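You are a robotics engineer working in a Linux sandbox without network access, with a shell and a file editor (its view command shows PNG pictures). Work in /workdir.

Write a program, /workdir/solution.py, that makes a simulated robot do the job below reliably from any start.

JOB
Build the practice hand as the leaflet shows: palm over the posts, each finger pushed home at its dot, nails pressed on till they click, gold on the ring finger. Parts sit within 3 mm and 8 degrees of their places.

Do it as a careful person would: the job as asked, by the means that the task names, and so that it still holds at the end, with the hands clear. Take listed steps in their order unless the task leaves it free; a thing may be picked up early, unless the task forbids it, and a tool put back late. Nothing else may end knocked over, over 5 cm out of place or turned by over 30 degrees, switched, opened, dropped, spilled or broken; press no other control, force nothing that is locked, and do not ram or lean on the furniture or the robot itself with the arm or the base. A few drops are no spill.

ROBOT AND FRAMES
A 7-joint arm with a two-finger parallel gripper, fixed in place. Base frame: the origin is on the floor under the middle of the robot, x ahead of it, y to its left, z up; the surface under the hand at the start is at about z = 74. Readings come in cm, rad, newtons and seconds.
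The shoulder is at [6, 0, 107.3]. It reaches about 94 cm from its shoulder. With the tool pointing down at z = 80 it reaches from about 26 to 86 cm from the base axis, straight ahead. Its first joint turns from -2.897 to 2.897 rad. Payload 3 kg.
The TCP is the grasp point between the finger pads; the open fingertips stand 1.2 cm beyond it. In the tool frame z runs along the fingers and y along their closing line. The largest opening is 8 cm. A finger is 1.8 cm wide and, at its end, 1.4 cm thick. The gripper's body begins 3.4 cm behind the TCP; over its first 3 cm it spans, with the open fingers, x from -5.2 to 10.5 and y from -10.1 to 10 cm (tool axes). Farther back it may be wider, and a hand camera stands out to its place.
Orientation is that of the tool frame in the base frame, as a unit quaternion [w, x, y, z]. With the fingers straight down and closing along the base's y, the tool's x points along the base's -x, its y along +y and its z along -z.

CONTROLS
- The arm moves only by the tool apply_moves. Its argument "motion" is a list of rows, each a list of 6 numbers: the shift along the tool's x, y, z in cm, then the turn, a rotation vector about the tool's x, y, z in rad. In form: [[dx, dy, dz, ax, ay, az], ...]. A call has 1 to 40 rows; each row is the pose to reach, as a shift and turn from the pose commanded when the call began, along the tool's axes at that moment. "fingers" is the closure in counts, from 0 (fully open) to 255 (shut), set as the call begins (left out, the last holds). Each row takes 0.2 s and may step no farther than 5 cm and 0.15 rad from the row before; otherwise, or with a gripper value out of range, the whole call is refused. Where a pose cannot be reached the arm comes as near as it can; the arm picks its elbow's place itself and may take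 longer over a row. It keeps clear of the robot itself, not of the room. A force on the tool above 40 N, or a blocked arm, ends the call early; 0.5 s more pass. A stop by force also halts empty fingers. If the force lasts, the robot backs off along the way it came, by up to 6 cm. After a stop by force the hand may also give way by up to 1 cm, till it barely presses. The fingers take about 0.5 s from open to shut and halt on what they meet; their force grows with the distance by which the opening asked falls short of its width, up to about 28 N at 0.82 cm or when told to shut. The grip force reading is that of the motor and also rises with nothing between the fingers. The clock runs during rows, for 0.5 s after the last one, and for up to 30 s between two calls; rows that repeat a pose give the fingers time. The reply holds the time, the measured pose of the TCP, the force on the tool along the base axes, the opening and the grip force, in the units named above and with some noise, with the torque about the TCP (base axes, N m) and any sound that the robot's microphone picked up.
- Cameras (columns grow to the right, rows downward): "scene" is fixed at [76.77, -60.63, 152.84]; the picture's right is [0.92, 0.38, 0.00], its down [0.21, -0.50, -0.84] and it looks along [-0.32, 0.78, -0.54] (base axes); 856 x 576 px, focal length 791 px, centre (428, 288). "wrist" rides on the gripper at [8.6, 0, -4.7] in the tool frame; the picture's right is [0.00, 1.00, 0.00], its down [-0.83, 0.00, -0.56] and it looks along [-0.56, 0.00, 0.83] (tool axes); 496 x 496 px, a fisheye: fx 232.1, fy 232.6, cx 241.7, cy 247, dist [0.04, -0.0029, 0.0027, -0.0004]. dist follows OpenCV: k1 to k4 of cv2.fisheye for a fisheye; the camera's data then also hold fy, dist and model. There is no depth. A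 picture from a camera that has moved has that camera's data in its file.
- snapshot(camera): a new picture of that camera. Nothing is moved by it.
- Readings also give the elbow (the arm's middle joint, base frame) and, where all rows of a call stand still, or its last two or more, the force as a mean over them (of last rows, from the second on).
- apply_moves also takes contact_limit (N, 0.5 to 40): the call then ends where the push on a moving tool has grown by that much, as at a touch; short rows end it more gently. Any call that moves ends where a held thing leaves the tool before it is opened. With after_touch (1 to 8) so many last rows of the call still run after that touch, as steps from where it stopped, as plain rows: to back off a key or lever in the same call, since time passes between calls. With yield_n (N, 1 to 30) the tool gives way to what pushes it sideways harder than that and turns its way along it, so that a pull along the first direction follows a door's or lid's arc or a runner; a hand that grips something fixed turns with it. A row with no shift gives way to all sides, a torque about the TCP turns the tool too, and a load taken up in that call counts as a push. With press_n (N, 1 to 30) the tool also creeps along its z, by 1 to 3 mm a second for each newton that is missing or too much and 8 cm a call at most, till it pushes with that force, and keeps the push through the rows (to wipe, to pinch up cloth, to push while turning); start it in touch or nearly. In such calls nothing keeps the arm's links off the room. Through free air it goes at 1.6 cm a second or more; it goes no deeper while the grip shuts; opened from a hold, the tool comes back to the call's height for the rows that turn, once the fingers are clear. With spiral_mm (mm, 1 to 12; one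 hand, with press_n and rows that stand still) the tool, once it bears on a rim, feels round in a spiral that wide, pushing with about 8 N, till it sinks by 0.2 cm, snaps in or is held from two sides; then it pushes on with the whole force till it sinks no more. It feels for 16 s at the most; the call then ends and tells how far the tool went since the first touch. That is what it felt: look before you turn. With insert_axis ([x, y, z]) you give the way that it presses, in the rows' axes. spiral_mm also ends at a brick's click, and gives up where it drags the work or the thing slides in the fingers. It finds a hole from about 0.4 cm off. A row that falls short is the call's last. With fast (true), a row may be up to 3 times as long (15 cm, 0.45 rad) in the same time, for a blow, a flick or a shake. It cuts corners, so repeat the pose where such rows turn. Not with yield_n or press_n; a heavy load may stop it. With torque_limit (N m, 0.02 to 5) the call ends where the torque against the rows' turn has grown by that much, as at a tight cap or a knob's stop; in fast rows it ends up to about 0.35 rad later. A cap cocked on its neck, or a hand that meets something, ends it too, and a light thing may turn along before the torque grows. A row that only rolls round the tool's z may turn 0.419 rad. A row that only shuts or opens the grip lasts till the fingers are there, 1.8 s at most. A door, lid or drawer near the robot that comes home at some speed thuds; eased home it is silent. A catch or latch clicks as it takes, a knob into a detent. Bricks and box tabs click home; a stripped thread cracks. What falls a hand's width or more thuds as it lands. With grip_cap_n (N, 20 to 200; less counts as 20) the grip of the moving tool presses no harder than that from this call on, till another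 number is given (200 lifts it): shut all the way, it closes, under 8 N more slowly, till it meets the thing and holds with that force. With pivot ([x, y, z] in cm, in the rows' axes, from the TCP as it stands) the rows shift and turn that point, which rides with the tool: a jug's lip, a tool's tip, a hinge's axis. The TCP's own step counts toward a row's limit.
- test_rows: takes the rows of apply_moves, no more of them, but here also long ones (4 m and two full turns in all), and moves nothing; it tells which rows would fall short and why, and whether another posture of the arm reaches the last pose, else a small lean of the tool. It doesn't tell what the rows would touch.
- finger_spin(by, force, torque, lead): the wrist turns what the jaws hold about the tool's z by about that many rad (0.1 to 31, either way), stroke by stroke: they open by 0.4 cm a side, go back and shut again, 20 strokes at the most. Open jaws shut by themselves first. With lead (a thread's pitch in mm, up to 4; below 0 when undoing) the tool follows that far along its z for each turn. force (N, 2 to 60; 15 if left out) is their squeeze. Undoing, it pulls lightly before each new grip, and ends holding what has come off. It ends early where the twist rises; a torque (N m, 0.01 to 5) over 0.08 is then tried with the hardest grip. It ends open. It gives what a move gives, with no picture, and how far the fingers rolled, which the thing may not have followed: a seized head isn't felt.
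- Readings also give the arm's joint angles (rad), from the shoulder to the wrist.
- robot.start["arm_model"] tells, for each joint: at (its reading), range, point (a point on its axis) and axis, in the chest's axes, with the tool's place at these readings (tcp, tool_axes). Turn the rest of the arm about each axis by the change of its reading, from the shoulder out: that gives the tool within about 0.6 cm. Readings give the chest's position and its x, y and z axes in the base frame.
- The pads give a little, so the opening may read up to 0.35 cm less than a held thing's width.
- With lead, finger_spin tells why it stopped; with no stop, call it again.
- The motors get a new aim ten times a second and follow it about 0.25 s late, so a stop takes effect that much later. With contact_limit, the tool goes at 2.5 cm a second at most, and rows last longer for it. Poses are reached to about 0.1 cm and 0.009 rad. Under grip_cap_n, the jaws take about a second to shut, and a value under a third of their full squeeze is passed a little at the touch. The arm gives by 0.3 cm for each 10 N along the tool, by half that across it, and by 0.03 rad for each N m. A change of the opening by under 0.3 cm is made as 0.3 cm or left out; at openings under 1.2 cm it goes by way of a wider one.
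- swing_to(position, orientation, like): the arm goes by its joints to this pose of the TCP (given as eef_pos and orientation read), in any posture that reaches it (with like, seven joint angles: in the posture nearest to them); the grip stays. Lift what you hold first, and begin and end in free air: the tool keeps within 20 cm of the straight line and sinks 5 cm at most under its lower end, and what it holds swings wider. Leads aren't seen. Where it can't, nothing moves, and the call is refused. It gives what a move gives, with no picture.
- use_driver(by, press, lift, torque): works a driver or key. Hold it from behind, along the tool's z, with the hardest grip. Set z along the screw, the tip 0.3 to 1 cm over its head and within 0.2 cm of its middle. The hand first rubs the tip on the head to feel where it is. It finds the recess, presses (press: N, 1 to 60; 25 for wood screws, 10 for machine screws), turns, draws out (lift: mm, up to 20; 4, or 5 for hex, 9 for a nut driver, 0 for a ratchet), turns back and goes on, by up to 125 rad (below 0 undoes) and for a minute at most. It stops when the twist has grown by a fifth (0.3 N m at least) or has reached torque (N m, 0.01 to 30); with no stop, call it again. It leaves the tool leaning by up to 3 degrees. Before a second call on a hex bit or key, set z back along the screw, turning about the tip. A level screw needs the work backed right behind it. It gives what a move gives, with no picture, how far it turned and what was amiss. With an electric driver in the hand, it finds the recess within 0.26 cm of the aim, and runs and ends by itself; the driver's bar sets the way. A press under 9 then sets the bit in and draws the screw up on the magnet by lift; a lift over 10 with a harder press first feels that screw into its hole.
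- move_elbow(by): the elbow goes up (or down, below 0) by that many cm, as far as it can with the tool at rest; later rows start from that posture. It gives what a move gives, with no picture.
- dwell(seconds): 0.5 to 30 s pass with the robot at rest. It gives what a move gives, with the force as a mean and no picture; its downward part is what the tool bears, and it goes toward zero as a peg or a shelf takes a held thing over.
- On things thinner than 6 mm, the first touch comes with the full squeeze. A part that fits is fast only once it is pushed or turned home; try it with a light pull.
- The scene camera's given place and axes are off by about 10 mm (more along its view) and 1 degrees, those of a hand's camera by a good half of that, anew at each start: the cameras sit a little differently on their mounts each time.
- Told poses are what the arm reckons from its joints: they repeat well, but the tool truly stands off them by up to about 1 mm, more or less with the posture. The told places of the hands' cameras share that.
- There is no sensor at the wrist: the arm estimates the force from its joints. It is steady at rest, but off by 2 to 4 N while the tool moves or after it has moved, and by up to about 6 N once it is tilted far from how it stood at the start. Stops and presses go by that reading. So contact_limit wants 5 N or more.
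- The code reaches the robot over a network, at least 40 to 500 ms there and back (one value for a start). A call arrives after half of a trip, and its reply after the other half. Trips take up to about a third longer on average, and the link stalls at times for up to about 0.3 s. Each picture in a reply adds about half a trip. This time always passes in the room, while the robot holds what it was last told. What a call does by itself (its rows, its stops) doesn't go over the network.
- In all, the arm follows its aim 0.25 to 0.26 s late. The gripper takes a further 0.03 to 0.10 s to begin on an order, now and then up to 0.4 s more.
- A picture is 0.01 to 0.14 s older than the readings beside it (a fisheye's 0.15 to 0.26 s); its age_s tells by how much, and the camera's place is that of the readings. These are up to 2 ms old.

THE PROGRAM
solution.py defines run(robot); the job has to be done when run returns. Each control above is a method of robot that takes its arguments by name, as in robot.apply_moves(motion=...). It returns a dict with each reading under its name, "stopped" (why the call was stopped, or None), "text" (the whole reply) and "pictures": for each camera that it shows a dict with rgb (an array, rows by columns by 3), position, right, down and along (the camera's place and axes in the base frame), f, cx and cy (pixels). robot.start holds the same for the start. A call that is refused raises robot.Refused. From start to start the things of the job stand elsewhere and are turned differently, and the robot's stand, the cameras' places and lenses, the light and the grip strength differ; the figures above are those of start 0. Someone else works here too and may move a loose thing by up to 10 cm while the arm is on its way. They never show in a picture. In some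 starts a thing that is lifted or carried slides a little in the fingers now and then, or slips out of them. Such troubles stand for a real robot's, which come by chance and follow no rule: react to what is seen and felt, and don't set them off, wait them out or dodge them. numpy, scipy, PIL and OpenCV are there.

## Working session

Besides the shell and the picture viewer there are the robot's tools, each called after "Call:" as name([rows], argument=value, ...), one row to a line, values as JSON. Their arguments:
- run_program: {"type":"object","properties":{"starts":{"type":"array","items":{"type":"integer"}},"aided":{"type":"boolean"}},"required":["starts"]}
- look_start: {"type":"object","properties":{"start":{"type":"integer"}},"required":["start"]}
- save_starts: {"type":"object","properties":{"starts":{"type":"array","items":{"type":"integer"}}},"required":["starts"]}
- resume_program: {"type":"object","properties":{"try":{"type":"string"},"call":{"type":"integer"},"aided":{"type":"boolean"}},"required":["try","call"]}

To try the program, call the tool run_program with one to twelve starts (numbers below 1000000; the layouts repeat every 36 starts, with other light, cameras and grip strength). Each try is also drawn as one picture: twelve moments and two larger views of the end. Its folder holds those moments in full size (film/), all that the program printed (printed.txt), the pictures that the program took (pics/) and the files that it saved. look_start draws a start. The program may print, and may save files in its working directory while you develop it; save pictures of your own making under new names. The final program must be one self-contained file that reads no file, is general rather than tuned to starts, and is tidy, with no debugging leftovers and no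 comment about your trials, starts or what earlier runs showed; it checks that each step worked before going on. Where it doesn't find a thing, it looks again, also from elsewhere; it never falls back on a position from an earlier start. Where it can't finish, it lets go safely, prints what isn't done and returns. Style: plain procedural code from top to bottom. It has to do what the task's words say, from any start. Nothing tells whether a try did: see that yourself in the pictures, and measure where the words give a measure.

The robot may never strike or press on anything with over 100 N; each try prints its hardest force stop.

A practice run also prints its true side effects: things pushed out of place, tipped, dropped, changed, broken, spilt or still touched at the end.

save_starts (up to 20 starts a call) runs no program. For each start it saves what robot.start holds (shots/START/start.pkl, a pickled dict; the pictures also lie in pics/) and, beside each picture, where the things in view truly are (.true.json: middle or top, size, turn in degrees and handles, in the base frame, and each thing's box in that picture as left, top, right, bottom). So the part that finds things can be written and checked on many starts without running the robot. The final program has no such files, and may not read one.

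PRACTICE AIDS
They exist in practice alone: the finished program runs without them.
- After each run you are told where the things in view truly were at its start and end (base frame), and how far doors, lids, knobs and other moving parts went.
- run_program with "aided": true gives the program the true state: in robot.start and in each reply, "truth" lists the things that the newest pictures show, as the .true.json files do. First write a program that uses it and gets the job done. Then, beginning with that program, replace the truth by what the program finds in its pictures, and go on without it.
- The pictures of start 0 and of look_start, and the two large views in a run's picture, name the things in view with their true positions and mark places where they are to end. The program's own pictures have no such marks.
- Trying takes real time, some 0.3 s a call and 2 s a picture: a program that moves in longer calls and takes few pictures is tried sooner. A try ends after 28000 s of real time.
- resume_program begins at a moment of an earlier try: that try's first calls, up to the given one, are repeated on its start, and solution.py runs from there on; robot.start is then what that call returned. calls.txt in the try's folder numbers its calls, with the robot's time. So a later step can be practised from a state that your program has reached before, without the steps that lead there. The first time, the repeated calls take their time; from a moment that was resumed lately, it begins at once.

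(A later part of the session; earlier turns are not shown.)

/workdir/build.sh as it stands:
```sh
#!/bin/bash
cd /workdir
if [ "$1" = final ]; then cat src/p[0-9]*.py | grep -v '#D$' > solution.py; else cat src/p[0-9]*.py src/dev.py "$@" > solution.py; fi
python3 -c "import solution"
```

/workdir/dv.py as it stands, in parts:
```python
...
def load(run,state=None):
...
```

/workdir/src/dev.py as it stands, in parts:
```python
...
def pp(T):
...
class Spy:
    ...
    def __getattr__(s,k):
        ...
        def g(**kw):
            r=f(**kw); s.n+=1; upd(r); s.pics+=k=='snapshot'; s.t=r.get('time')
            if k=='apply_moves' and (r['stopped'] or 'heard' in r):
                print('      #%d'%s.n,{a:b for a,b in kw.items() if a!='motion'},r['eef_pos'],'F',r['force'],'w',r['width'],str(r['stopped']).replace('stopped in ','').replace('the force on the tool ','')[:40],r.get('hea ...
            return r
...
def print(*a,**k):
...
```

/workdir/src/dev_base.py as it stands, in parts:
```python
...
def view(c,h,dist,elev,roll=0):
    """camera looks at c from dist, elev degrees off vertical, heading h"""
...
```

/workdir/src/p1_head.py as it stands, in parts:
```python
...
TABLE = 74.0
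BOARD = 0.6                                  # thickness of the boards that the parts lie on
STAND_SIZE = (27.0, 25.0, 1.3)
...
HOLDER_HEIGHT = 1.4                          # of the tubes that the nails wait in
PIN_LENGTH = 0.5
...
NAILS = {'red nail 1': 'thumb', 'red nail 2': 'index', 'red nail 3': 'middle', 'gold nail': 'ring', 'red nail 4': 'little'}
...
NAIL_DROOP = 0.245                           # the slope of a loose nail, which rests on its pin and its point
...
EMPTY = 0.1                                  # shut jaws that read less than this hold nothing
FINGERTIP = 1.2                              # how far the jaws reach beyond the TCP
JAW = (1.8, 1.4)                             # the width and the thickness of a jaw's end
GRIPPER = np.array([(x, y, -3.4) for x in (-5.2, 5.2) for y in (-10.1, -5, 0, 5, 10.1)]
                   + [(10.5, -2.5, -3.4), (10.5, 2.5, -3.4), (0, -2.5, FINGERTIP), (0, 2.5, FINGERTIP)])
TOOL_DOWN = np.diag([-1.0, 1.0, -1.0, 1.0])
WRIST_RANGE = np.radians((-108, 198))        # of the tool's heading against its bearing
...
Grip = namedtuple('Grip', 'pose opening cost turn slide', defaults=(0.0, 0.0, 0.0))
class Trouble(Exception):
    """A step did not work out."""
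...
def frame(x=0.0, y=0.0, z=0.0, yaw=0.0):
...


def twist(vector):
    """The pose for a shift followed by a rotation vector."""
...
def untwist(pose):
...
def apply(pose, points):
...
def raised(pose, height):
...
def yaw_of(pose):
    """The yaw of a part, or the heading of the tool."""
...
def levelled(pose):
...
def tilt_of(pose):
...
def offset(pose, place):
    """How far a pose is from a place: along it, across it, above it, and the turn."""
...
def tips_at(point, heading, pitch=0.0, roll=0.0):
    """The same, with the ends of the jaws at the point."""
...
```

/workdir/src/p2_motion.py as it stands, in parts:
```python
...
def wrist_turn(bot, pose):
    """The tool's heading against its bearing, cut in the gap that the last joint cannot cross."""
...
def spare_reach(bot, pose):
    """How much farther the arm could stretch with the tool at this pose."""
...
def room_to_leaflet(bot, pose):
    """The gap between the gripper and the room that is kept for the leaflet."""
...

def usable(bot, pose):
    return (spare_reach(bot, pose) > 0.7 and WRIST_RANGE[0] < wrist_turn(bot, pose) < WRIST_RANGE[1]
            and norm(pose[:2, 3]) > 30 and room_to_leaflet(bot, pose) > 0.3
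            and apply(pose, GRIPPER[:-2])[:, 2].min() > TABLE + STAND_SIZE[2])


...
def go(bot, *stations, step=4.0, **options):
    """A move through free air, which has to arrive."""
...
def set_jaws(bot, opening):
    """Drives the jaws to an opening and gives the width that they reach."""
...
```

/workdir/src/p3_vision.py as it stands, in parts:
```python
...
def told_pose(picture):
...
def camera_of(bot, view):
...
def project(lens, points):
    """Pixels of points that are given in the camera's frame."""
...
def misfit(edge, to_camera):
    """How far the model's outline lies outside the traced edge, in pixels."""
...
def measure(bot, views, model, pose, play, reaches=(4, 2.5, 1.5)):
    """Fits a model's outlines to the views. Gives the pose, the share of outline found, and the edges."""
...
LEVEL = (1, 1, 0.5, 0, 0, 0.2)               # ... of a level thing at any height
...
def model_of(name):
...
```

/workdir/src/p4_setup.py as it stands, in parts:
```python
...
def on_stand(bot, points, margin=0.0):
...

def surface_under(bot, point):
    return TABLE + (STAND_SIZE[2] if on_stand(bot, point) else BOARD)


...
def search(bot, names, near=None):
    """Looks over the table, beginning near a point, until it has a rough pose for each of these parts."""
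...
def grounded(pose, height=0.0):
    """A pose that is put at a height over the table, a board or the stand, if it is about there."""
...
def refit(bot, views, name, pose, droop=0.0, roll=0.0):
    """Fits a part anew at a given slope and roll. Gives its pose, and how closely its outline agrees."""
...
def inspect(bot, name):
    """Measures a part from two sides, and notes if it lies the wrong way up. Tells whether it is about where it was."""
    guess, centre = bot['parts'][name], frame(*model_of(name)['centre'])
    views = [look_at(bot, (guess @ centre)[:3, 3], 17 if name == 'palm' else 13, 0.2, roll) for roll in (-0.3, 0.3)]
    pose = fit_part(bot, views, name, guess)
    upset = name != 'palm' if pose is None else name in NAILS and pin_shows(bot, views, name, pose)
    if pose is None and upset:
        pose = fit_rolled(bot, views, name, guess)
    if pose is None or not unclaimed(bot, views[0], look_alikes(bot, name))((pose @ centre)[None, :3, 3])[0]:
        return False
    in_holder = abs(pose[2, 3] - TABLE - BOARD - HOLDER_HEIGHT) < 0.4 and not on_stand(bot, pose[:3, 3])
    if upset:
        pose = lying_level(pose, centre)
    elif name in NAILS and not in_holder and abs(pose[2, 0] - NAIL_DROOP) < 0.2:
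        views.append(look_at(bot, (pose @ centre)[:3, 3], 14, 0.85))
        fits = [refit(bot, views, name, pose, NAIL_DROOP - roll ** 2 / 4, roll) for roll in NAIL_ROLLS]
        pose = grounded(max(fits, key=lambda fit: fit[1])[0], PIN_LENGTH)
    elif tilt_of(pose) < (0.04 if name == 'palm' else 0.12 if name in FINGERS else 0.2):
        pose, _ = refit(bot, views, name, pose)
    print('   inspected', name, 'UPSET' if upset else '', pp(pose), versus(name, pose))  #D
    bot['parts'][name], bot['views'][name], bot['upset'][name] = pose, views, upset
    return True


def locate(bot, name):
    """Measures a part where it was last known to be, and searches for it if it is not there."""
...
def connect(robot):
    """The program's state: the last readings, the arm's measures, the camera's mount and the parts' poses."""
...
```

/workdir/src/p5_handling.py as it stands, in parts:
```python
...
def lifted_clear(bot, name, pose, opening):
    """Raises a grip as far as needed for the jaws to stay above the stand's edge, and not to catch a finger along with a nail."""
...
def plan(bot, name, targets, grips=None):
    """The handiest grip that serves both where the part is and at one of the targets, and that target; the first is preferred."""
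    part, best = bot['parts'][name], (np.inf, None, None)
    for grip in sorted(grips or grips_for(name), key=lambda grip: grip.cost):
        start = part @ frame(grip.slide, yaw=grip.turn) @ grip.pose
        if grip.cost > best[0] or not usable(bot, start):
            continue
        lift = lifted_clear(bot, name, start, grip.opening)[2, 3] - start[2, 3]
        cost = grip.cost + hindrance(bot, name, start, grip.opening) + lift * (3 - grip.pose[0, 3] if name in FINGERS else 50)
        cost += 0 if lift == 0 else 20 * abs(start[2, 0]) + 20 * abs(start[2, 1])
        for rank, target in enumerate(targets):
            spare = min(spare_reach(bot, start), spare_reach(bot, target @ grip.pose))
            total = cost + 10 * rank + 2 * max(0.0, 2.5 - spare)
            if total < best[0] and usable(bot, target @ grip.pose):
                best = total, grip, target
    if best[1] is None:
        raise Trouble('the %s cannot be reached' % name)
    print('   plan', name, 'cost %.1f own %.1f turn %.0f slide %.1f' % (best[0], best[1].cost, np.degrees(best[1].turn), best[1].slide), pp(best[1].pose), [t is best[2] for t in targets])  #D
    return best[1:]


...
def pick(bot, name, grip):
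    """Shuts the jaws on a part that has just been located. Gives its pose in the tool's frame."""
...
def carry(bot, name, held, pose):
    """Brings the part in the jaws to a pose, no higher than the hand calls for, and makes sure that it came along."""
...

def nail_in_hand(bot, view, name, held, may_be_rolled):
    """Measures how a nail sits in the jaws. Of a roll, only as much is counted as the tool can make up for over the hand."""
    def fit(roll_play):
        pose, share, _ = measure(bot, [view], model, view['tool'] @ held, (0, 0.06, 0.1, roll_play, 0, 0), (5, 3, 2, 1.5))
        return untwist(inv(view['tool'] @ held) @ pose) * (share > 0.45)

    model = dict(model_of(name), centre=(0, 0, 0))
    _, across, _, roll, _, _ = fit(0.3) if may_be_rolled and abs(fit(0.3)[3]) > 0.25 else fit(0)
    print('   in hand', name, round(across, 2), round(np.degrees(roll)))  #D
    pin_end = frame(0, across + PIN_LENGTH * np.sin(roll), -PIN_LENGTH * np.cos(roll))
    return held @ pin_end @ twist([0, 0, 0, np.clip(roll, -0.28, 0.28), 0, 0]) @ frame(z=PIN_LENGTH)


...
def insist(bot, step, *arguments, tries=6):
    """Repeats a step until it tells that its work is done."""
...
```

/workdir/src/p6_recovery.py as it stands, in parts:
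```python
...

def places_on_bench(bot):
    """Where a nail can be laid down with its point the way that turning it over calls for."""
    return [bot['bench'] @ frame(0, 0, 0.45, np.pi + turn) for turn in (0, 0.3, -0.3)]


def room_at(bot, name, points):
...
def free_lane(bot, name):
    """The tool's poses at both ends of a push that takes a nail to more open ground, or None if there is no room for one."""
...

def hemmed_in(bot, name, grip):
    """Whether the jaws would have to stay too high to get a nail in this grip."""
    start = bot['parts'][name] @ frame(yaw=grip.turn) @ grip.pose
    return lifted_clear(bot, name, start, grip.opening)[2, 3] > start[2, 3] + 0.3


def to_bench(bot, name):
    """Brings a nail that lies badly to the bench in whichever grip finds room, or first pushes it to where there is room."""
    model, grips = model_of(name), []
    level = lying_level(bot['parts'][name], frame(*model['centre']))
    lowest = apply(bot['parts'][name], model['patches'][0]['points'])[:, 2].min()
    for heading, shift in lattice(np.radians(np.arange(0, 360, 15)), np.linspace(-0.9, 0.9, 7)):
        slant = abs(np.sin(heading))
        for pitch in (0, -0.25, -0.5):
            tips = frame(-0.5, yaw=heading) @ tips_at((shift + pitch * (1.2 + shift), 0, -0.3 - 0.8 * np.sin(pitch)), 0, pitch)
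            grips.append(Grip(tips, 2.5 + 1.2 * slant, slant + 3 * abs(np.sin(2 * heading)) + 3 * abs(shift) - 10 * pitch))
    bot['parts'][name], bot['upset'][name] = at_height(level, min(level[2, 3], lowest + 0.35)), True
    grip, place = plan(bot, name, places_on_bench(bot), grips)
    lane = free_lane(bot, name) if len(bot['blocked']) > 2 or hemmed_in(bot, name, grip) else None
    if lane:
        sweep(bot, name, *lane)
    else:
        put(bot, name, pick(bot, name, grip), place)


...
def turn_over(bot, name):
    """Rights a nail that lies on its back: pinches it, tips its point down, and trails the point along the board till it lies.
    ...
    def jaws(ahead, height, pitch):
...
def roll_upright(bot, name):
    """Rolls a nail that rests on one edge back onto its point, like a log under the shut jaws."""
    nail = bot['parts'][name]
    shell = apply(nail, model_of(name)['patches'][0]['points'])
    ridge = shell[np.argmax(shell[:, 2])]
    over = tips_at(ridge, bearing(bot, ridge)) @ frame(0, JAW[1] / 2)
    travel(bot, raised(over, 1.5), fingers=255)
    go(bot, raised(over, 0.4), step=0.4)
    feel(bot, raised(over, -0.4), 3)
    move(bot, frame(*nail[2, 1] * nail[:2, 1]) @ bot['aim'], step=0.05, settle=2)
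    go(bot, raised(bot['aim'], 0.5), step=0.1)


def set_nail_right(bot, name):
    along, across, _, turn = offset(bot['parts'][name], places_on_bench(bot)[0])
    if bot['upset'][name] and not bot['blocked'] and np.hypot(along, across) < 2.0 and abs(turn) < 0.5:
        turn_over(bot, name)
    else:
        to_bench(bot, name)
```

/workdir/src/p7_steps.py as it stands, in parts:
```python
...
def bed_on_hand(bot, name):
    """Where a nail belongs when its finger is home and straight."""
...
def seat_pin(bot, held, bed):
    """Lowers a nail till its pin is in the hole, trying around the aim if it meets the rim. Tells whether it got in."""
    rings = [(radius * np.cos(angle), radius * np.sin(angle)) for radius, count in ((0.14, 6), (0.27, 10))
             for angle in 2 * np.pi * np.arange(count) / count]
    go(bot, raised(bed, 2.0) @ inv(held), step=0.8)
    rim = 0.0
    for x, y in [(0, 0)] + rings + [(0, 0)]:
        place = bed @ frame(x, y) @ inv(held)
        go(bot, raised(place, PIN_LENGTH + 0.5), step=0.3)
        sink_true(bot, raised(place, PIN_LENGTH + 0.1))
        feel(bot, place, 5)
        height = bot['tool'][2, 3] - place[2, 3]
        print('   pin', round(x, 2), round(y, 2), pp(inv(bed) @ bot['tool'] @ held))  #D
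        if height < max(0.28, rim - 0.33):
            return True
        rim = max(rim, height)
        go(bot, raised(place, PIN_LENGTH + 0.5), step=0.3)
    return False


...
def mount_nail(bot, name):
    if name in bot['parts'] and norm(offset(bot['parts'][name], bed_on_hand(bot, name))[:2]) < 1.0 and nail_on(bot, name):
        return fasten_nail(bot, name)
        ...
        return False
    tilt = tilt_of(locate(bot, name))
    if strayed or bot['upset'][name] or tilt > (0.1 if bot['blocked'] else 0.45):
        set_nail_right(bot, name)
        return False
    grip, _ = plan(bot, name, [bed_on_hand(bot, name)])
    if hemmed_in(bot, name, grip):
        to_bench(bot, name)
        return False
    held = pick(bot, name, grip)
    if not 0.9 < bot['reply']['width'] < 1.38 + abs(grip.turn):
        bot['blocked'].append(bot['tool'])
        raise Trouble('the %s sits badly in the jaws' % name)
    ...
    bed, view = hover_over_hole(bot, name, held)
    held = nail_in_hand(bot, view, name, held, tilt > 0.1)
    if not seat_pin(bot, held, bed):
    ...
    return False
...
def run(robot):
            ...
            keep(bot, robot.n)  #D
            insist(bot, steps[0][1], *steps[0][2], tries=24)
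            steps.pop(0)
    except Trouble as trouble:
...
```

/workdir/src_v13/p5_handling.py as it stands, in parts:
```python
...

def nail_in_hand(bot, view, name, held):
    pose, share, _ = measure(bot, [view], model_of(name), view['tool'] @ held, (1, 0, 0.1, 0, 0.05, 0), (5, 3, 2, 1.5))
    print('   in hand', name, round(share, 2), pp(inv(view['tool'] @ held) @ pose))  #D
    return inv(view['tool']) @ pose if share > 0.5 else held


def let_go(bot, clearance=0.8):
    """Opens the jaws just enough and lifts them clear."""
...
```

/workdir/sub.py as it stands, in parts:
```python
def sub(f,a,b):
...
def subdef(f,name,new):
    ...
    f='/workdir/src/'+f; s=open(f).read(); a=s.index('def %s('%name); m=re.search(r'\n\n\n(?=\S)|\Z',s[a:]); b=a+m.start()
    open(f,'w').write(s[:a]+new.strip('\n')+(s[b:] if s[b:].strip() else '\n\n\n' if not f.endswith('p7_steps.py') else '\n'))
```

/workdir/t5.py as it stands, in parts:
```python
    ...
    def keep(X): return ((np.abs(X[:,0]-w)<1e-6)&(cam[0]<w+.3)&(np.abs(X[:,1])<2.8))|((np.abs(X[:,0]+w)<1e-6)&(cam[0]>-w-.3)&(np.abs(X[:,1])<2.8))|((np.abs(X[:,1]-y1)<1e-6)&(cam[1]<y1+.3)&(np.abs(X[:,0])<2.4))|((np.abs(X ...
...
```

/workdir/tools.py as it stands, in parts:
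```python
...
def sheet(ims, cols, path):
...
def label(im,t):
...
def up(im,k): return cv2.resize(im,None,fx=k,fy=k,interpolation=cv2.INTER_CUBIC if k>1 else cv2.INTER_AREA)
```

```bash
cd /workdir && cat > /tmp/e.py <<'EOF'
from sub import *
sub('p4_setup.py',"""        pose = grounded(max(fits, key=lambda fit: fit[1])[0], PIN_LENGTH)""",
"""        pose = grounded(max(fits, key=lambda fit: fit[1] + 0.05 * (fit is fits[0]))[0], PIN_LENGTH)""")
sub('p6_recovery.py',"frame(*nail[2, 1] * nail[:2, 1])","frame(*1.12 * nail[2, 1] * nail[:2, 1])")
subdef('p6_recovery.py','places_on_bench','''
def places_on_bench(bot):
    """Where a nail can be laid down: best with its point the way that turning it over calls for."""
    return [bot['bench'] @ frame(0, 0, 0.45, np.pi + turn) for turn in (0, 0.3, -0.3, 1.0, -1.0, 2.0, -2.0, np.pi)]
''')
subdef('p6_recovery.py','set_nail_right','''
def set_nail_right(bot, name):
    """Does the next thing that a loose nail needs. Gives True once it rests on the bench on its pin and its point."""
    nail, upset = bot['parts'][name], bot['upset'][name]
    along, across, _, turn = offset(nail, places_on_bench(bot)[0])
    if bot['blocked'] or np.hypot(along, across) > (2.0 if upset else 4.5) or (abs(turn) if upset else tilt_of(nail)) > 0.5:
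        to_bench(bot, name)
    elif upset:
        turn_over(bot, name)
    elif abs(nail[2, 1]) > 0.2:
        roll_upright(bot, name)
    else:
        return True
    return False
''')
sub('p6_recovery.py','''def hemmed_in(bot, name, grip):
    """Whether the jaws would have to stay too high to get a nail in this grip."""
    start = bot['parts'][name] @ frame(yaw=grip.turn) @ grip.pose
    return lifted_clear(bot, name, start, grip.opening)[2, 3] > start[2, 3] + 0.3


''','')
sub('p6_recovery.py','''    lane = free_lane(bot, name) if len(bot['blocked']) > 2 or hemmed_in(bot, name, grip) else None
''','''    start = bot['parts'][name] @ grip.pose
    hemmed_in = lifted_clear(bot, name, start, grip.opening)[2, 3] > start[2, 3] + 0.3
    lane = free_lane(bot, name) if hemmed_in or len(bot['blocked']) > 2 else None
''')
sub('p6_recovery.py','Brings a nail that lies badly to the bench','Brings a loose nail to the bench')
subdef('p5_handling.py','nail_in_hand','''
def nail_in_hand(bot, view, name, held):
    """Measures how far a nail sits to one side of the tool."""
    pose, share, _ = measure(bot, [view], model_of(name), view['tool'] @ held, (0, 0.06, 0.1, 0, 0, 0), (5, 3, 2, 1.5))
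    print('   in hand', name, round(share, 2), pp(inv(view['tool'] @ held) @ pose))  #D
    return held @ frame(0, offset(pose, view['tool'] @ held)[1]) if share > 0.45 else held
''')
sub('p5_handling.py',"""        cost += 0 if lift == 0 else 20 * abs(start[2, 0]) + 20 * abs(start[2, 1])
""","""        cost += 0 if lift == 0 else 20 * abs(start[2, 0]) + 20 * abs(start[2, 1])
        cost += 3 * max(0.0, TABLE + BOARD + HOLDER_HEIGHT + 0.8 - body_height(start)) if name in NAILS else 0
""")
sub('p2_motion.py',"""def usable(bot, pose):
    return (spare_reach(bot, pose) > 0.7 and WRIST_RANGE[0] < wrist_turn(bot, pose) < WRIST_RANGE[1]
            and norm(pose[:2, 3]) > 30 and room_to_leaflet(bot, pose) > 0.3
            and apply(pose, GRIPPER[:-2])[:, 2].min() > TABLE + STAND_SIZE[2])
""",'''def body_height(pose):
    """How low the gripper comes, leaving out its jaws."""
    return apply(pose, GRIPPER[:-2])[:, 2].min()


def usable(bot, pose):
    return (spare_reach(bot, pose) > 0.7 and WRIST_RANGE[0] < wrist_turn(bot, pose) < WRIST_RANGE[1]
            and norm(pose[:2, 3]) > 30 and room_to_leaflet(bot, pose) > 0.3 and body_height(pose) > TABLE + STAND_SIZE[2])
''')
sub('p7_steps.py',"""        if height < max(0.28, rim - 0.33):
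            return True
""","""        if bot['reply']['stopped'] or bot['reply']['width'] < NAIL_GRIPPED[0]:
            raise Trouble('the nail has shifted in the jaws')
        if height < max(0.28, rim - 0.33):
            return True
""")
sub('p7_steps.py',"""    tilt = tilt_of(locate(bot, name))
    if strayed or bot['upset'][name] or tilt > (0.1 if bot['blocked'] else 0.45):
        set_nail_right(bot, name)
        return False
    grip, _ = plan(bot, name, [bed_on_hand(bot, name)])
    if hemmed_in(bot, name, grip):
        to_bench(bot, name)
        return False
    held = pick(bot, name, grip)
    if not 0.9 < bot['reply']['width'] < 1.38 + abs(grip.turn):
""","""    loose = tilt_of(locate(bot, name)) > 0.1 or strayed or bot['upset'][name]
    if loose and not set_nail_right(bot, name):
        return False
    grip, _ = plan(bot, name, [bed_on_hand(bot, name)])
    held = pick(bot, name, grip)
    if not (ROLLED_WIDTH if loose else NAIL_GRIPPED[0]) < bot['reply']['width'] < NAIL_GRIPPED[1] + abs(grip.turn):
""")
sub('p7_steps.py',"nail_in_hand(bot, view, name, held, tilt > 0.1)","nail_in_hand(bot, view, name, held)")
sub('p1_head.py',"""FINGERTIP = 1.2 ""","""NAIL_GRIPPED = (0.9, 1.38)                   # what they read with a nail across them
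ROLLED_WIDTH = 1.165                         # ... and at most, if it is rolled
FINGERTIP = 1.2 """)
sub('p7_steps.py',"tries=24)\n            steps.pop","tries=32)\n            steps.pop")
EOF
PYTHONPATH=. python3 /tmp/e.py && ./build.sh && grep -n "in hand .* nail" runs/045_*/log.txt | wc -l
```

```text
41
```

```bash
cd /workdir && cat > /tmp/e.py <<'EOF'
from sub import *
sub('p4_setup.py',"""    in_holder = abs(pose[2, 3] - TABLE - BOARD - HOLDER_HEIGHT) < 0.4 and not on_stand(bot, pose[:3, 3])
""","")
sub('p4_setup.py',"name in NAILS and not in_holder and","name in NAILS and not in_holder(bot, pose) and")
sub('p4_setup.py',"""def surface_under(bot, point):""","""def in_holder(bot, nail):
    return abs(nail[2, 3] - TABLE - BOARD - HOLDER_HEIGHT) < 0.4 and not on_stand(bot, nail[:3, 3])


def surface_under(bot, point):""")
sub('p7_steps.py',"""    loose = tilt_of(locate(bot, name)) > 0.1 or strayed or bot['upset'][name]
""","""    nail = locate(bot, name)
    loose = bot['upset'][name] or tilt_of(nail) > 0.1 or not in_holder(bot, nail)
""")
EOF
PYTHONPATH=. python3 /tmp/e.py
cat > src/exp24.py <<'EOF'
def run(robot):
    global fasten_nail
    robot=Spy(robot); bot=connect(robot); rng=np.random.default_rng(int(abs(robot.start['eef_pos'][0])*100))
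    for s in (find_stand,calibrate,take_stock,mount_palm): insist(bot,s)
    insist(bot,mount_finger,'ring',tries=12)
    def fasten_nail(bot,name): return True
    name='gold nail'
    locate(bot,name); grip,_=plan(bot,name,[bed_on_hand(bot,name)])
    for k in range(5):
      try:
        held=pick(bot,name,grip); go(bot,raised(bot['aim'],1),step=.3)
        a,b=bot['holders'][3],bed_on_hand(bot,name)[:3,3]; p=a+(b-a)*rng.uniform(.25,.9)
        end=frame(p[0],p[1],79,yaw_of(bed_on_hand(bot,name)))@twist([0,0,0,rng.uniform(-.2,.2),0,0]); carry(bot,name,held,end)
        set_jaws(bot,3); bot['holding']=None; t=robot.t
        print('===== dropped',k,robot.n,pp(end)); keep(bot,robot.n)
        insist(bot,mount_nail,name,tries=14); print('! seated after',round(robot.t-t),'s')
        grip=Grip(tips_at((-0.2,0,-0.12),0),2.4)
      except Trouble as t: print('! trouble',t); break
EOF
./build.sh src/exp24.py
```

```text
(no output)
```

Call:
run_program(starts=[29,8], aided=true)

```text
start 29: the program crashed; ended at 352 s after 179 calls; force stops 0; side effects: none; picture: runs/049_start29/film.png
truly, at the start (base frame, cm): practice stand middle [58.0, 48.9, 76.2], turned -38.0 degrees; practice palm middle [76.2, 31.9, 75.9], turned -49.0 degrees; practice ring finger middle [30.1, 75.4, 75.4], turned -54.0 degrees; practice thumb middle [32.6, 71.5, 75.4], turned -61.0 degrees; practice middle finger middle [34.9, 68.0, 75.4], turned -57.0 degrees; practice little finger middle [37.1, 64.5, 75.4], turned -52.0 degrees; practice index finger middle [39.6, 60.7, 75.4], turned -59.0 degrees; practice nail middle [76.9, 19.3, 76.0], turned -49.0 degrees; practice nail middle [79.6, 21.7, 76.0], turned -49.0 degrees; practice nail middle [82.3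, 24.0, 76.0], turned -49.0 degrees; practice nail middle [85.0, 26.4, 76.0], turned -49.0 degrees; practice nail middle [87.8, 28.8, 76.0], turned -49.0 degrees
truly, at the end (base frame, cm): practice stand middle [58.0, 48.9, 76.2], turned -38.0 degrees; practice palm middle [60.1, 51.6, 76.6], turned -39.0 degrees; practice ring finger middle [51.6, 45.7, 76.1], turned -46.0 degrees; practice thumb middle [32.6, 71.5, 75.4], turned -61.0 degrees; practice middle finger middle [34.9, 68.0, 75.4], turned -57.0 degrees; practice little finger middle [37.1, 64.5, 75.4], turned -52.0 degrees; practice index finger middle [39.6, 60.7, 75.4], turned -59.0 degrees; practice nail middle [76.9, 19.3, 76.0], turned -49.0 degrees; practice nail middle [79.6, 21.7, 76.0], turned -49.0 degrees; practice nail middle [82.3, 24.0, 76.0], turned -49.0 degrees; practice nail middle [49.1, 43.2, 76.7], turned -46.0 degrees; practice nail middle [87.8, 28.7, 76.0], turned -49.0 degrees; palm board middle [78.0, 29.8, 75.0], turned -49.0 degrees; finger board middle [34.8, 68.0, 74.3], turned -57.0 degrees; practice hand leaflet middle [80.5, 66.6, 87.3], turned -47.0 degrees
Traceback (most recent call last):
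  File "solution.py", line 1778, in run
    insist(bot,mount_nail,name,tries=14); print('! seated after',round(robot.t-t),'s')
                                                                       ~~~~~~~^~
TypeError: unsupported operand type(s) for -: 'NoneType' and 'float'

start 8: the program crashed; ended at 753 s after 370 calls; force stops 0; side effects: none; picture: runs/049_start8/film.png
truly, at the start (base frame, cm): practice stand middle [40.8, 45.5, 76.2], turned -45.0 degrees; practice palm middle [60.6, 29.7, 75.9], turned -44.0 degrees; practice ring finger middle [11.8, 73.6, 75.4], turned -12.0 degrees; practice thumb middle [16.2, 72.4, 75.4], turned -19.0 degrees; practice middle finger middle [20.3, 71.3, 75.4], turned -15.0 degrees; practice little finger middle [24.2, 70.2, 75.4], turned -10.0 degrees; practice index finger middle [35.0, 62.4, 74.8], turned 127.0 degrees; practice nail middle [62.2, 17.3, 76.0], turned -44.0 degrees; practice nail middle [64.8, 19.8, 76.0], turned -44.0 degrees; practice nail middle [67.3, 22.4, 76.0], turned -44.0 degrees; practice nail middle [69.8, 25.0, 76.0], turned -44.0 degrees; practice nail middle [72.3, 27.5, 76.0], turned -44.0 degrees; palm board middle [62.5, 27.8, 75.0], turned -44.0 degrees
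truly, at the end (base frame, cm): practice stand middle [40.8, 45.5, 76.2], turned -45.0 degrees; practice palm middle [43.4, 47.8, 76.6], turned -44.0 degrees; practice ring finger middle [34.2, 42.8, 76.1], turned -54.0 degrees; practice thumb middle [16.2, 72.4, 75.4], turned -19.0 degrees; practice middle finger middle [20.3, 71.3, 75.4], turned -15.0 degrees; practice little finger middle [24.2, 70.2, 75.4], turned -10.0 degrees; practice index finger middle [35.0, 62.4, 74.8], turned 127.0 degrees; practice nail middle [62.5, 17.6, 76.0], turned -45.0 degrees; practice nail middle [65.1, 20.1, 76.0], turned -45.0 degrees; practice nail middle [31.4, 40.8, 76.7], turned -53.0 degrees; palm board middle [62.9, 28.2, 75.0], turned -45.0 degrees; practice hand leaflet middle [61.6, 65.0, 87.3], turned -39.0 degrees; finger board middle [20.2, 71.3, 74.3], turned -15.0 degrees
Traceback (most recent call last):
  File "solution.py", line 1778, in run
    insist(bot,mount_nail,name,tries=14); print('! seated after',round(robot.t-t),'s')
                                                                       ~~~~~~~^~
TypeError: unsupported operand type(s) for -: 'NoneType' and 'float'
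```

```bash
cd /workdir; sed -i "s/s.t=r.get('time')/s.t=r.get('time') or s.__dict__.get('t')/" src/dev.py; for d in 049_start29 049_start8; do echo "## $d"; awk '/dropped/{f=1} f' runs/$d/log.txt | grep -v "sink\|feel\|elbow\|refit\|   hand\|   finger\|pin shows\|inspect " | cut -c1-150; done
```

```text
## 049_start29
===== dropped 0 99 (63.10 37.41 79.00 | 44.1 lean 6.2 -0.0)
   loose fit 0.94 (62.63 36.93 75.68 | 50.0 lean 24.1 -8.6)
   inspected gold nail  (62.63 36.94 75.80 | 52.4 lean 22.1 -13.8) err (0.01 -0.05 0.60 | 2.4 lean 22.1 -13.8)
   plan gold nail cost 0.0 own 0.0 turn 0 slide 0.0 (-0.50 0.00 0.90 | -0.0) [True, False, False, False, False, False, False, False]
   gripped gold nail 0.9 (-0.02 -0.02 -0.01 | 0.4 lean 0.1 0.0)
   set down gold nail (-0.00 -0.01 -0.12 | 0.2 lean 0.2 -0.1)
   loose fit 0.9 (75.47 27.48 74.92 | -46.7 lean 9.4 -6.7)
   inspected gold nail UPSET (75.44 27.47 74.85 | -47.8) err (-1.21 -0.03 -0.05 | -179.8)
   pinch 1.37 1.4 0.4
   pinch 1.36 1.3 8.2
   pinch 1.37 1.43 0.6
   pinch 1.36 1.4 1.7
   trail -1.3 1.4 2.3 [2.0, 0.1, 1.6]
   trail -0.5 1.4 1.8 [4.3, -2.1, 1.4]
   trail 0.2 1.4 2.3 [2.8, -1.8, 0.6]
   trail 0.9 1.4 2.3 [4.4, 0.0, -0.6]
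   trail 1.6 1.4 2.0 [3.7, 0.8, -0.8]
   trail 2.0 1.3 26.0 [1.9, 0.2, -1.3]
   loose fit 0.93 (73.44 29.51 75.21 | 134.2 lean 1.8 -15.0)
   inspected gold nail  (73.47 29.52 75.10 | 133.9 lean -0.0 -14.0) err (0.01 0.02 0.40 | -0.1 lean -0.0 -14.0)
   plan gold nail cost 0.0 own 0.0 turn 0 slide 0.0 (-0.20 0.00 1.03 | -0.0) [True]
   confirm gold nail 0.85 (0.04 0.03 -0.00 | 0.3)
   gripped gold nail 1.24 (0.00 0.01 -0.03 | 0.0 lean 0.3 0.2)
   hole 1.0 (0.02 0.03 0.00 | 0.0)
   in hand gold nail 0.88 (0.00 0.04 -0.02 | -0.0)
   pin 0 0 (-0.04 0.00 0.12 | -0.0 lean 0.1 -0.0)
   nail on gold nail 0.79 0.98 (-0.07 -0.02 0.22 | 0.4)
## 049_start8
===== dropped 0 106 (50.57 33.52 79.00 | 37.5 lean -5.9 -0.0)
   loose fit 0.99 (48.06 30.22 74.53 | -69.1 lean 10.2 -15.3)
   inspected gold nail  (48.05 30.22 74.50 | -72.0 lean 0.0 -14.0) err (-0.00 -0.04 0.40 | -0.0 lean 0.0 -14.0)
   plan gold nail cost 0.0 own 0.0 turn 0 slide 0.0 (-0.50 -0.00 0.90 | 180.0) [True, False, False, False, False, False, False, False]
      #119 {'contact_limit': 8} [47.91, 30.71, 75.77] F [-1.6, -0.8, 2.5] w 2.48 row 6: changed by as much as was asked;  
      #120 {'contact_limit': 8} [48.03, 30.72, 75.76] F [-1.5, -1.9, 2.9] w 2.48 row 3: changed by as much as was asked;  
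Trying again: the jaws met something on the way down to the gold nail
   loose fit 0.99 (48.04 30.24 74.51 | -72.9 lean -1.2 -16.2)
   inspected gold nail  (48.05 30.24 74.50 | -71.9 lean -0.1 -14.0) err (-0.02 -0.02 0.40 | 0.1 lean -0.1 -14.0)
   plan gold nail cost 4.2 own 3.5 turn 0 slide 0.0 (-0.50 -0.00 0.90 | 60.0) [True, False, False, False, False, False, False, False]
      #134 {'contact_limit': 8} [47.92, 30.71, 75.78] F [0.4, -1.4, 2.5] w 3.54 row 6: changed by as much as was asked;  
      #135 {'contact_limit': 8} [47.92, 30.72, 75.78] F [-0.3, -1.5, 2.1] w 3.54 row 3: changed by as much as was asked;  
Trying again: the jaws met something on the way down to the gold nail
   loose fit 0.99 (48.03 30.22 74.51 | -73.7 lean -3.9 -15.7)
   inspected gold nail  (48.05 30.23 74.50 | -71.8 lean -0.2 -14.0) err (-0.01 -0.03 0.40 | 0.2 lean -0.2 -14.0)
   plan gold nail cost 7.9 own 2.7 turn 0 slide 0.0 (0.40 0.00 0.90 | -0.0) [True, False, False, False, False, False, False, False]
      #149 {'contact_limit': 8} [48.21, 29.91, 75.81] F [-1.8, -1.9, 2.5] w 2.52 row 6: changed by as much as was asked;  
      #150 {'contact_limit': 8} [48.22, 29.92, 75.81] F [-1.5, -0.9, 0.4] w 2.54 row 2: changed by as much as was asked;  
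Trying again: the jaws met something on the way down to the gold nail
   loose fit 1.0 (48.05 30.23 74.49 | -73.0 lean -1.9 -15.7)
   inspected gold nail  (48.06 30.24 74.50 | -71.8 lean -0.1 -14.0) err (-0.02 -0.02 0.40 | 0.2 lean -0.1 -14.0)
   plan gold nail cost 9.4 own 5.2 turn 0 slide 0.0 (-0.27 0.87 0.90 | -105.0) [True, False, False, False, False, False, False, False]
   sweeping gold nail -0.03 (-2.97 -14.72 -0.03 | 15.0) (-7.90 -16.04 -0.03 | 15.0)
   loose fit 0.9 (46.65 26.80 74.41 | -31.8 lean -6.4 -10.0)
   inspected gold nail  (46.65 26.82 74.50 | -26.0 lean 22.4 -13.3) err (-0.07 -0.07 0.60 | -1.0 lean 22.4 -13.3)
   plan gold nail cost 0.0 own 0.0 turn 0 slide 0.0 (-0.50 0.00 0.90 | -0.0) [True, False, False, False, False, False, False, False]
   gripped gold nail 1.14 (0.04 0.05 -0.02 | 0.2 lean -0.2 0.1)
   set down gold nail (-0.01 -0.00 -0.19 | 0.0)
   loose fit 0.83 (60.34 25.20 75.03 | -40.3 lean 14.7 -11.8)
   inspected gold nail  (60.34 25.20 75.10 | -38.7 lean 22.4 -13.3) err (-0.01 -0.04 0.60 | 0.3 lean 22.4 -13.3)
   loose fit 0.94 (60.39 25.35 75.20 | -39.6 lean 11.6 -14.8)
   inspected gold nail  (60.41 25.37 75.10 | -37.9 lean 15.5 -14.0) err (-0.01 -0.07 0.50 | 2.1 lean 15.5 -14.0)
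   loose fit 0.95 (60.47 25.48 75.11 | -40.5 lean -4.1 -14.1)
   inspected gold nail  (60.48 25.48 75.10 | -39.6 lean 0.0 -14.0) err (-0.04 -0.06 0.60 | 2.4 lean 0.0 -14.0)
   plan gold nail cost 0.0 own 0.0 turn 0 slide 0.0 (-0.20 0.00 1.03 | -0.0) [True]
   confirm gold nail 0.86 (0.01 -0.02 0.00 | -1.0)
   gripped gold nail 1.2 (-0.01 -0.02 -0.01 | 0.2 lean 0.2 0.1)
   hole 1.0 (-0.00 0.00 0.00 | -0.0)
   in hand gold nail 0.74 (0.00 0.03 0.07 | 0.0)
   pin 0 0 (-0.06 0.02 0.37 | 0.0 lean -0.3 -0.0)
   pin 0.14 0.0 (0.14 -0.02 0.29 | 0.0 lean -0.1 -0.1)
   pin 0.07 0.12 (0.08 0.12 0.25 | 0.0 lean -0.1 -0.1)
   nail on gold nail 0.62 0.4 (-0.66 0.33 0.30 | -21.4)
   loose fit 0.87 (31.49 41.02 76.72 | 7.6 lean -10.6 -47.4)
   inspected gold nail UPSET (31.52 41.09 76.22 | 19.7) err (-1.14 -0.12 0.72 | -168.3)
   plan gold nail cost 2.7 own 2.7 turn 0 slide 0.0 (-1.40 0.00 0.90 | -0.0) [True, False, False, False, False, False, False, False]
   gripped gold nail 1.17 (0.02 -0.01 -0.03 | 0.1 lean -0.1 -0.0)
      #295 {} [37.19, 37.2, 79.63] F [0.1, -0.2, 1.6] w 0.0 row 7: the held thing left the tool; the 
Trying again: the arm did not get where it was sent (stopped in row 7: the held thing left the tool; the commanded pose is now the measured one)
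   loose fit 0.96 (37.45 38.31 75.74 | 85.9 lean 22.3 -10.5)
   inspected gold nail  (37.44 38.30 75.80 | 87.9 lean 22.1 -13.8) err (-0.09 -0.02 0.60 | 0.9 lean 22.1 -13.8)
   plan gold nail cost 0.0 own 0.0 turn 0 slide 0.0 (-0.50 0.00 0.90 | -0.0) [True, False, False, False, False, False, False, False]
   gripped gold nail 1.1 (0.02 0.03 0.03 | 0.1 lean -0.1 0.2)
      #310 {'contact_limit': 5} [59.91, 25.58, 75.81] F [-0.5, -1.2, 2.7] w 1.1 row 11: changed by as much as was asked; 
   set down gold nail (-0.02 -0.04 -0.11 | -0.1 lean -0.2 -0.1)
   loose fit 0.81 (60.42 25.37 75.13 | -42.9 lean 12.7 -13.9)
   inspected gold nail  (60.42 25.38 75.10 | -40.3 lean 22.2 -13.7) err (-0.01 -0.04 0.60 | 0.7 lean 22.2 -13.7)
   loose fit 0.97 (60.50 25.58 75.11 | -42.3 lean 5.4 -13.9)
   inspected gold nail  (60.51 25.58 75.10 | -43.7 lean 0.0 -14.0) err (-0.01 -0.02 0.50 | 0.3 lean 0.0 -14.0)
   plan gold nail cost 0.0 own 0.0 turn 0 slide 0.0 (-0.20 0.00 1.03 | -0.0) [True]
   confirm gold nail 0.89 (-0.05 0.02 0.00 | 0.5)
   gripped gold nail 1.18 (0.02 0.02 0.01 | 0.2 lean -0.1 0.2)
   hole 1.0 (-0.03 -0.01 0.00 | -0.0)
   in hand gold nail 0.73 (0.00 -0.00 0.06 | -0.0)
   pin 0 0 (-0.06 0.04 0.10 | -0.3 lean 0.1 -0.3)
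   nail on gold nail 0.79 0.98 (-0.13 0.34 0.24 | -2.0)
```

```bash
cd /workdir && for d in 049_start29 049_start8; do awk '/dropped/{f=1} f' runs/$d/log.txt | grep "refit\|inspected gold" | awk '/refit/{printf "%s:%s ",$2,$3} /inspected/{for(i=1;i<NF;i++) if($i=="err") print "  foot",$(i+3)}'; done
cat > t35.py <<'EOF'
from dv import *
import re,shutil,solution as S
def triples(run):
    if not glob.glob(f'runs/{run}/state_*.pkl'): shutil.copy('runs/046_start0/state_54.pkl',f'runs/{run}/state_54.pkl')
    bot,P,V=load(run)
    ks=sorted(P); T={k:told_pose(P[k])@inv(bot['told_mount']) for k in ks}
    L={k:untwist(inv(levelled(T[k]))@T[k]@TOOL_DOWN)[3] for k in ks}
    lines=open(f'runs/{run}/log.txt').read().split('\n'); out=[]; used=0
    for i,l in enumerate(lines):
        if 'inspected' in l and 'refit 0.41' in lines[i-1]:
            x,y,z,yaw=map(float,re.search(r'\((\S+) (\S+) (\S+) \| ([-\d.]+)',l).groups()); foot=float(l.split('err')[1].split()[2])
            pose=frame(x,y,z,np.radians(yaw)); c=apply(pose,(-.6,0,.1))
            for a,b,d in zip(ks,ks[1:],ks[2:]):
                if a>used and L[a]<-.2 and L[b]>.2:
                    for d in [k for k in ks if k>b][:2]:
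                        if abs(L[d])<.05 and norm(T[d][:2,3]-c[:2])<6 and T[d][2,3]<83: break
                    else: continue
                    out.append(([a,b,d],'gold nail' if 'gold' in l else 'red nail 1',pose,foot,lines[i+1] if 'sees' in lines[i+1] else '')); used=d; break
    return bot,V,out
if __name__=='__main__':
  ims=[]
  bot,V,cs=triples('049_start8')
  for ks,name,pose,foot,_ in cs[5:]:
    print(ks,foot)
    views=[V(k) for k in ks]
    for v in views:
        c=np.int32(project(v['lens'],apply(inv(camera_of(bot,v))@pose,[-.6,0,.1])))
        ims.append(label(up(np.uint8(np.clip(v['image'][c[1]-35:c[1]+35,c[0]-45:c[0]+45],0,255)),3),'%d %.1f'%(ks[0],foot)))
  sheet(ims,3,'tmp/a.png')
EOF
python3 t35.py
```

```text
0:0.36 -0.29:0.3 0.29:0.39 -0.41:0.27 0.41:0.48   foot 0.60
  foot -0.05
0:0.51 -0.29:0.47 0.29:0.33 -0.41:0.45 0.41:0.26   foot 0.40
0:0.72 -0.29:0.57 0.29:0.53 -0.41:0.46 0.41:0.43   foot 0.40
0:0.69 -0.29:0.44 0.29:0.51 -0.41:0.35 0.41:0.52   foot 0.40
0:0.68 -0.29:0.51 0.29:0.44 -0.41:0.39 0.41:0.45   foot 0.40
0:0.74 -0.29:0.45 0.29:0.5 -0.41:0.33 0.41:0.52   foot 0.40
0:0.5 -0.29:0.41 0.29:0.58 -0.41:0.41 0.41:0.64   foot 0.60
0:0.37 -0.29:0.31 0.29:0.51 -0.41:0.26 0.41:0.51   foot 0.60
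0:0.42 -0.29:0.27 0.29:0.5 -0.41:0.27 0.41:0.44   foot 0.50
0:0.53 -0.29:0.35 0.29:0.38 -0.41:0.29 0.41:0.36   foot 0.60
  foot 0.72
0:0.33 -0.29:0.37 0.29:0.45 -0.41:0.3 0.41:0.6   foot 0.60
0:0.38 -0.29:0.26 0.29:0.51 -0.41:0.21 0.41:0.55   foot 0.60
0:0.57 -0.29:0.32 0.29:0.46 -0.41:0.26 0.41:0.41   foot 0.50
[226, 228, 231] 0.6
[249, 251, 253] 0.5
[272, 275, 277] 0.6
[342, 344, 346] 0.6
[363, 365, 367] 0.6
[385, 387, 389] 0.5
```

View /workdir/tmp/a.png

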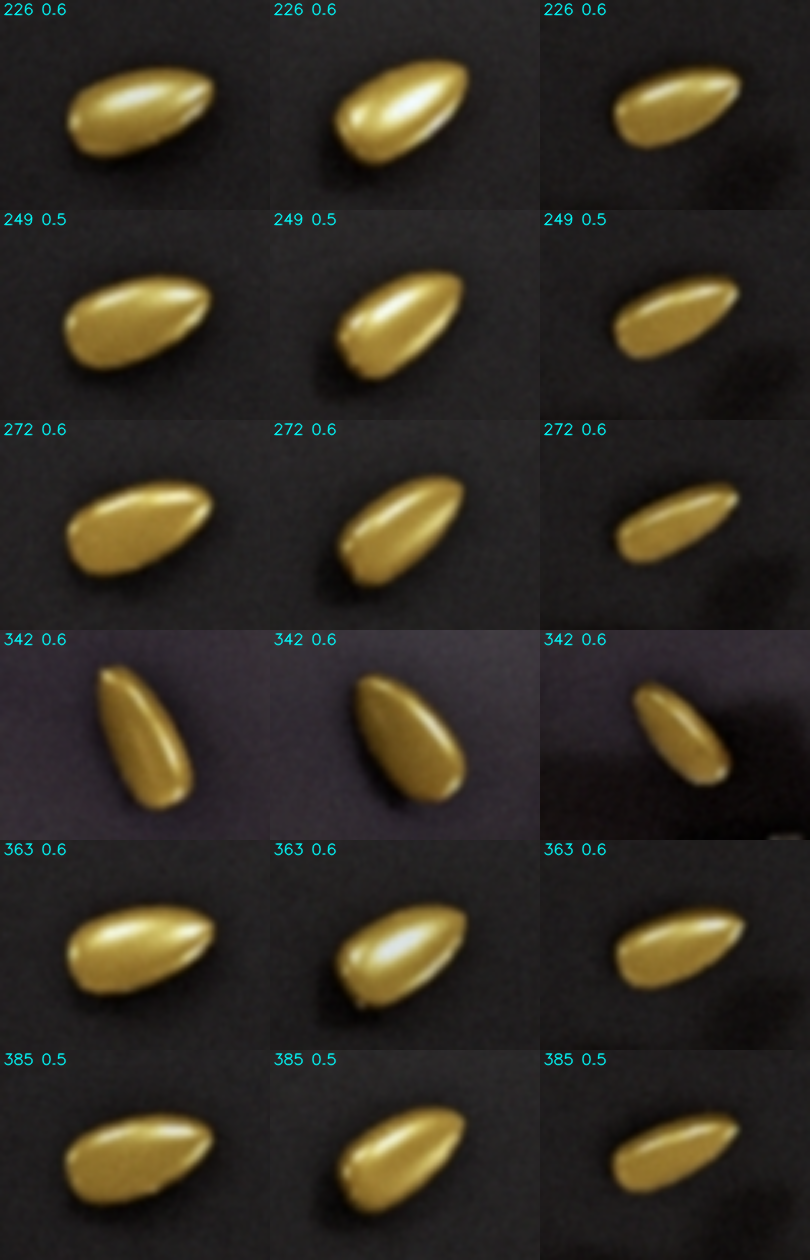

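```bash
cd /workdir && cat > t36.py <<'EOF'
from t35 import *
import sys
data=[]
for run,labels in (('048_start0',[-23,-23,0,17,0,23,20,0,-23,23]),('049_start29',[23,0]),('049_start8',[0,0,0,0,23,23,0,-17,23,23,0])):
    bot,V,cs=triples(run); assert len(cs)==len(labels),(run,len(cs))
    for (ks,name,pose,foot,_),lab in zip(cs,labels): data.append((bot,[V(k) for k in ks],name,pose,lab,ks[0]))
pickle.dump(data,open('tmp/rolls.pkl','wb'))
for bot,views,name,pose,lab,k in data:
    r=np.radians(lab); p,_=S.refit(bot,views,name,pose,NAIL_DROOP-r*r/4,r) if 0 else (None,0)
    m=model_of(name); c=frame(*m['centre'])
    g=pose@c@twist([0,0,0,r,0,0])@twist([0,0,0,0,-NAIL_DROOP+r*r/4,0])@inv(c)
    p,s,e=measure(bot,views,m,g,LEVEL,(4,3,2,1.5))
    p2,s2,e2=measure(bot,views,m,p,(1,1,.5,1,0,.2),(2,2,1.5,1.5))
    print(k,name[:4],lab,'z %.2f'%p[2,3],'share %.2f'%s,'mean',[round(float(np.median(misfit(q,inv(camera_of(bot,q['view']))@p))),2) for q in e],'free roll %.0f z %.2f share %.2f'%(np.degrees(np.arcsin(p2[2,1])),p2[2,3],s2))
EOF
python3 t36.py
```

```text
92 gold -23 z 75.11 share 0.96 mean [0.07, 0.31, 0.2] free roll -27 z 75.10 share 0.96
113 gold -23 z 75.11 share 0.96 mean [0.25, 0.2, 0.26] free roll -27 z 75.11 share 0.96
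133 gold 0 z 75.13 share 0.96 mean [0.01, 0.15, 0.04] free roll -4 z 75.13 share 0.98
153 gold 17 z 75.09 share 0.97 mean [0.25, -0.04, 0.02] free roll 18 z 75.09 share 0.97
172 gold 0 z 75.11 share 0.98 mean [0.15, 0.13, 0.15] free roll 2 z 75.11 share 0.98
213 red  23 z 75.08 share 0.88 mean [0.14, 0.17, 0.41] free roll 26 z 75.06 share 0.90
233 red  20 z 75.06 share 0.92 mean [0.12, 0.08, 0.49] free roll 22 z 75.05 share 0.94
252 red  0 z 75.10 share 1.00 mean [0.23, 0.37, 0.34] free roll 7 z 75.09 share 1.00
272 red  -23 z 75.13 share 0.85 mean [0.27, 0.28, 0.13] free roll -32 z 75.14 share 0.96
292 red  23 z 75.07 share 0.88 mean [0.18, 0.01, 0.51] free roll 26 z 75.06 share 0.89
128 gold 23 z 75.74 share 0.94 mean [0.13, -0.2, 0.21] free roll 26 z 75.74 share 0.92
181 gold 0 z 75.08 share 0.91 mean [0.12, -0.13, 0.43] free roll 3 z 75.07 share 0.92
139 gold 0 z 74.49 share 0.99 mean [0.04, 0.09, 0.12] free roll -0 z 74.49 share 0.99
156 gold 0 z 74.44 share 0.98 mean [-0.02, 0.29, 0.14] free roll -1 z 74.44 share 0.98
173 gold 0 z 74.45 share 0.97 mean [0.02, 0.28, 0.19] free roll -2 z 74.44 share 0.97
190 gold 0 z 74.43 share 0.99 mean [-0.02, 0.21, 0.11] free roll -1 z 74.43 share 0.99
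205 gold 23 z 74.45 share 0.92 mean [0.21, 0.27, 0.12] free roll 27 z 74.45 share 0.92
226 gold 23 z 75.07 share 0.85 mean [-0.24, -0.11, -0.06] free roll 20 z 75.07 share 0.85
249 gold 0 z 75.10 share 0.81 mean [-0.56, -0.2, -0.4] free roll 11 z 75.11 share 0.89
272 gold -17 z 75.07 share 0.73 mean [-0.63, -0.62, -0.21] free roll -5 z 75.05 share 0.92
342 gold 23 z 75.73 share 0.93 mean [-0.04, -0.06, 0.25] free roll 23 z 75.73 share 0.93
363 gold 23 z 75.13 share 0.86 mean [-0.4, 0.07, -0.08] free roll 22 z 75.13 share 0.84
385 gold 0 z 75.07 share 0.93 mean [-0.5, -0.04, -0.15] free roll 4 z 75.07 share 0.96
```

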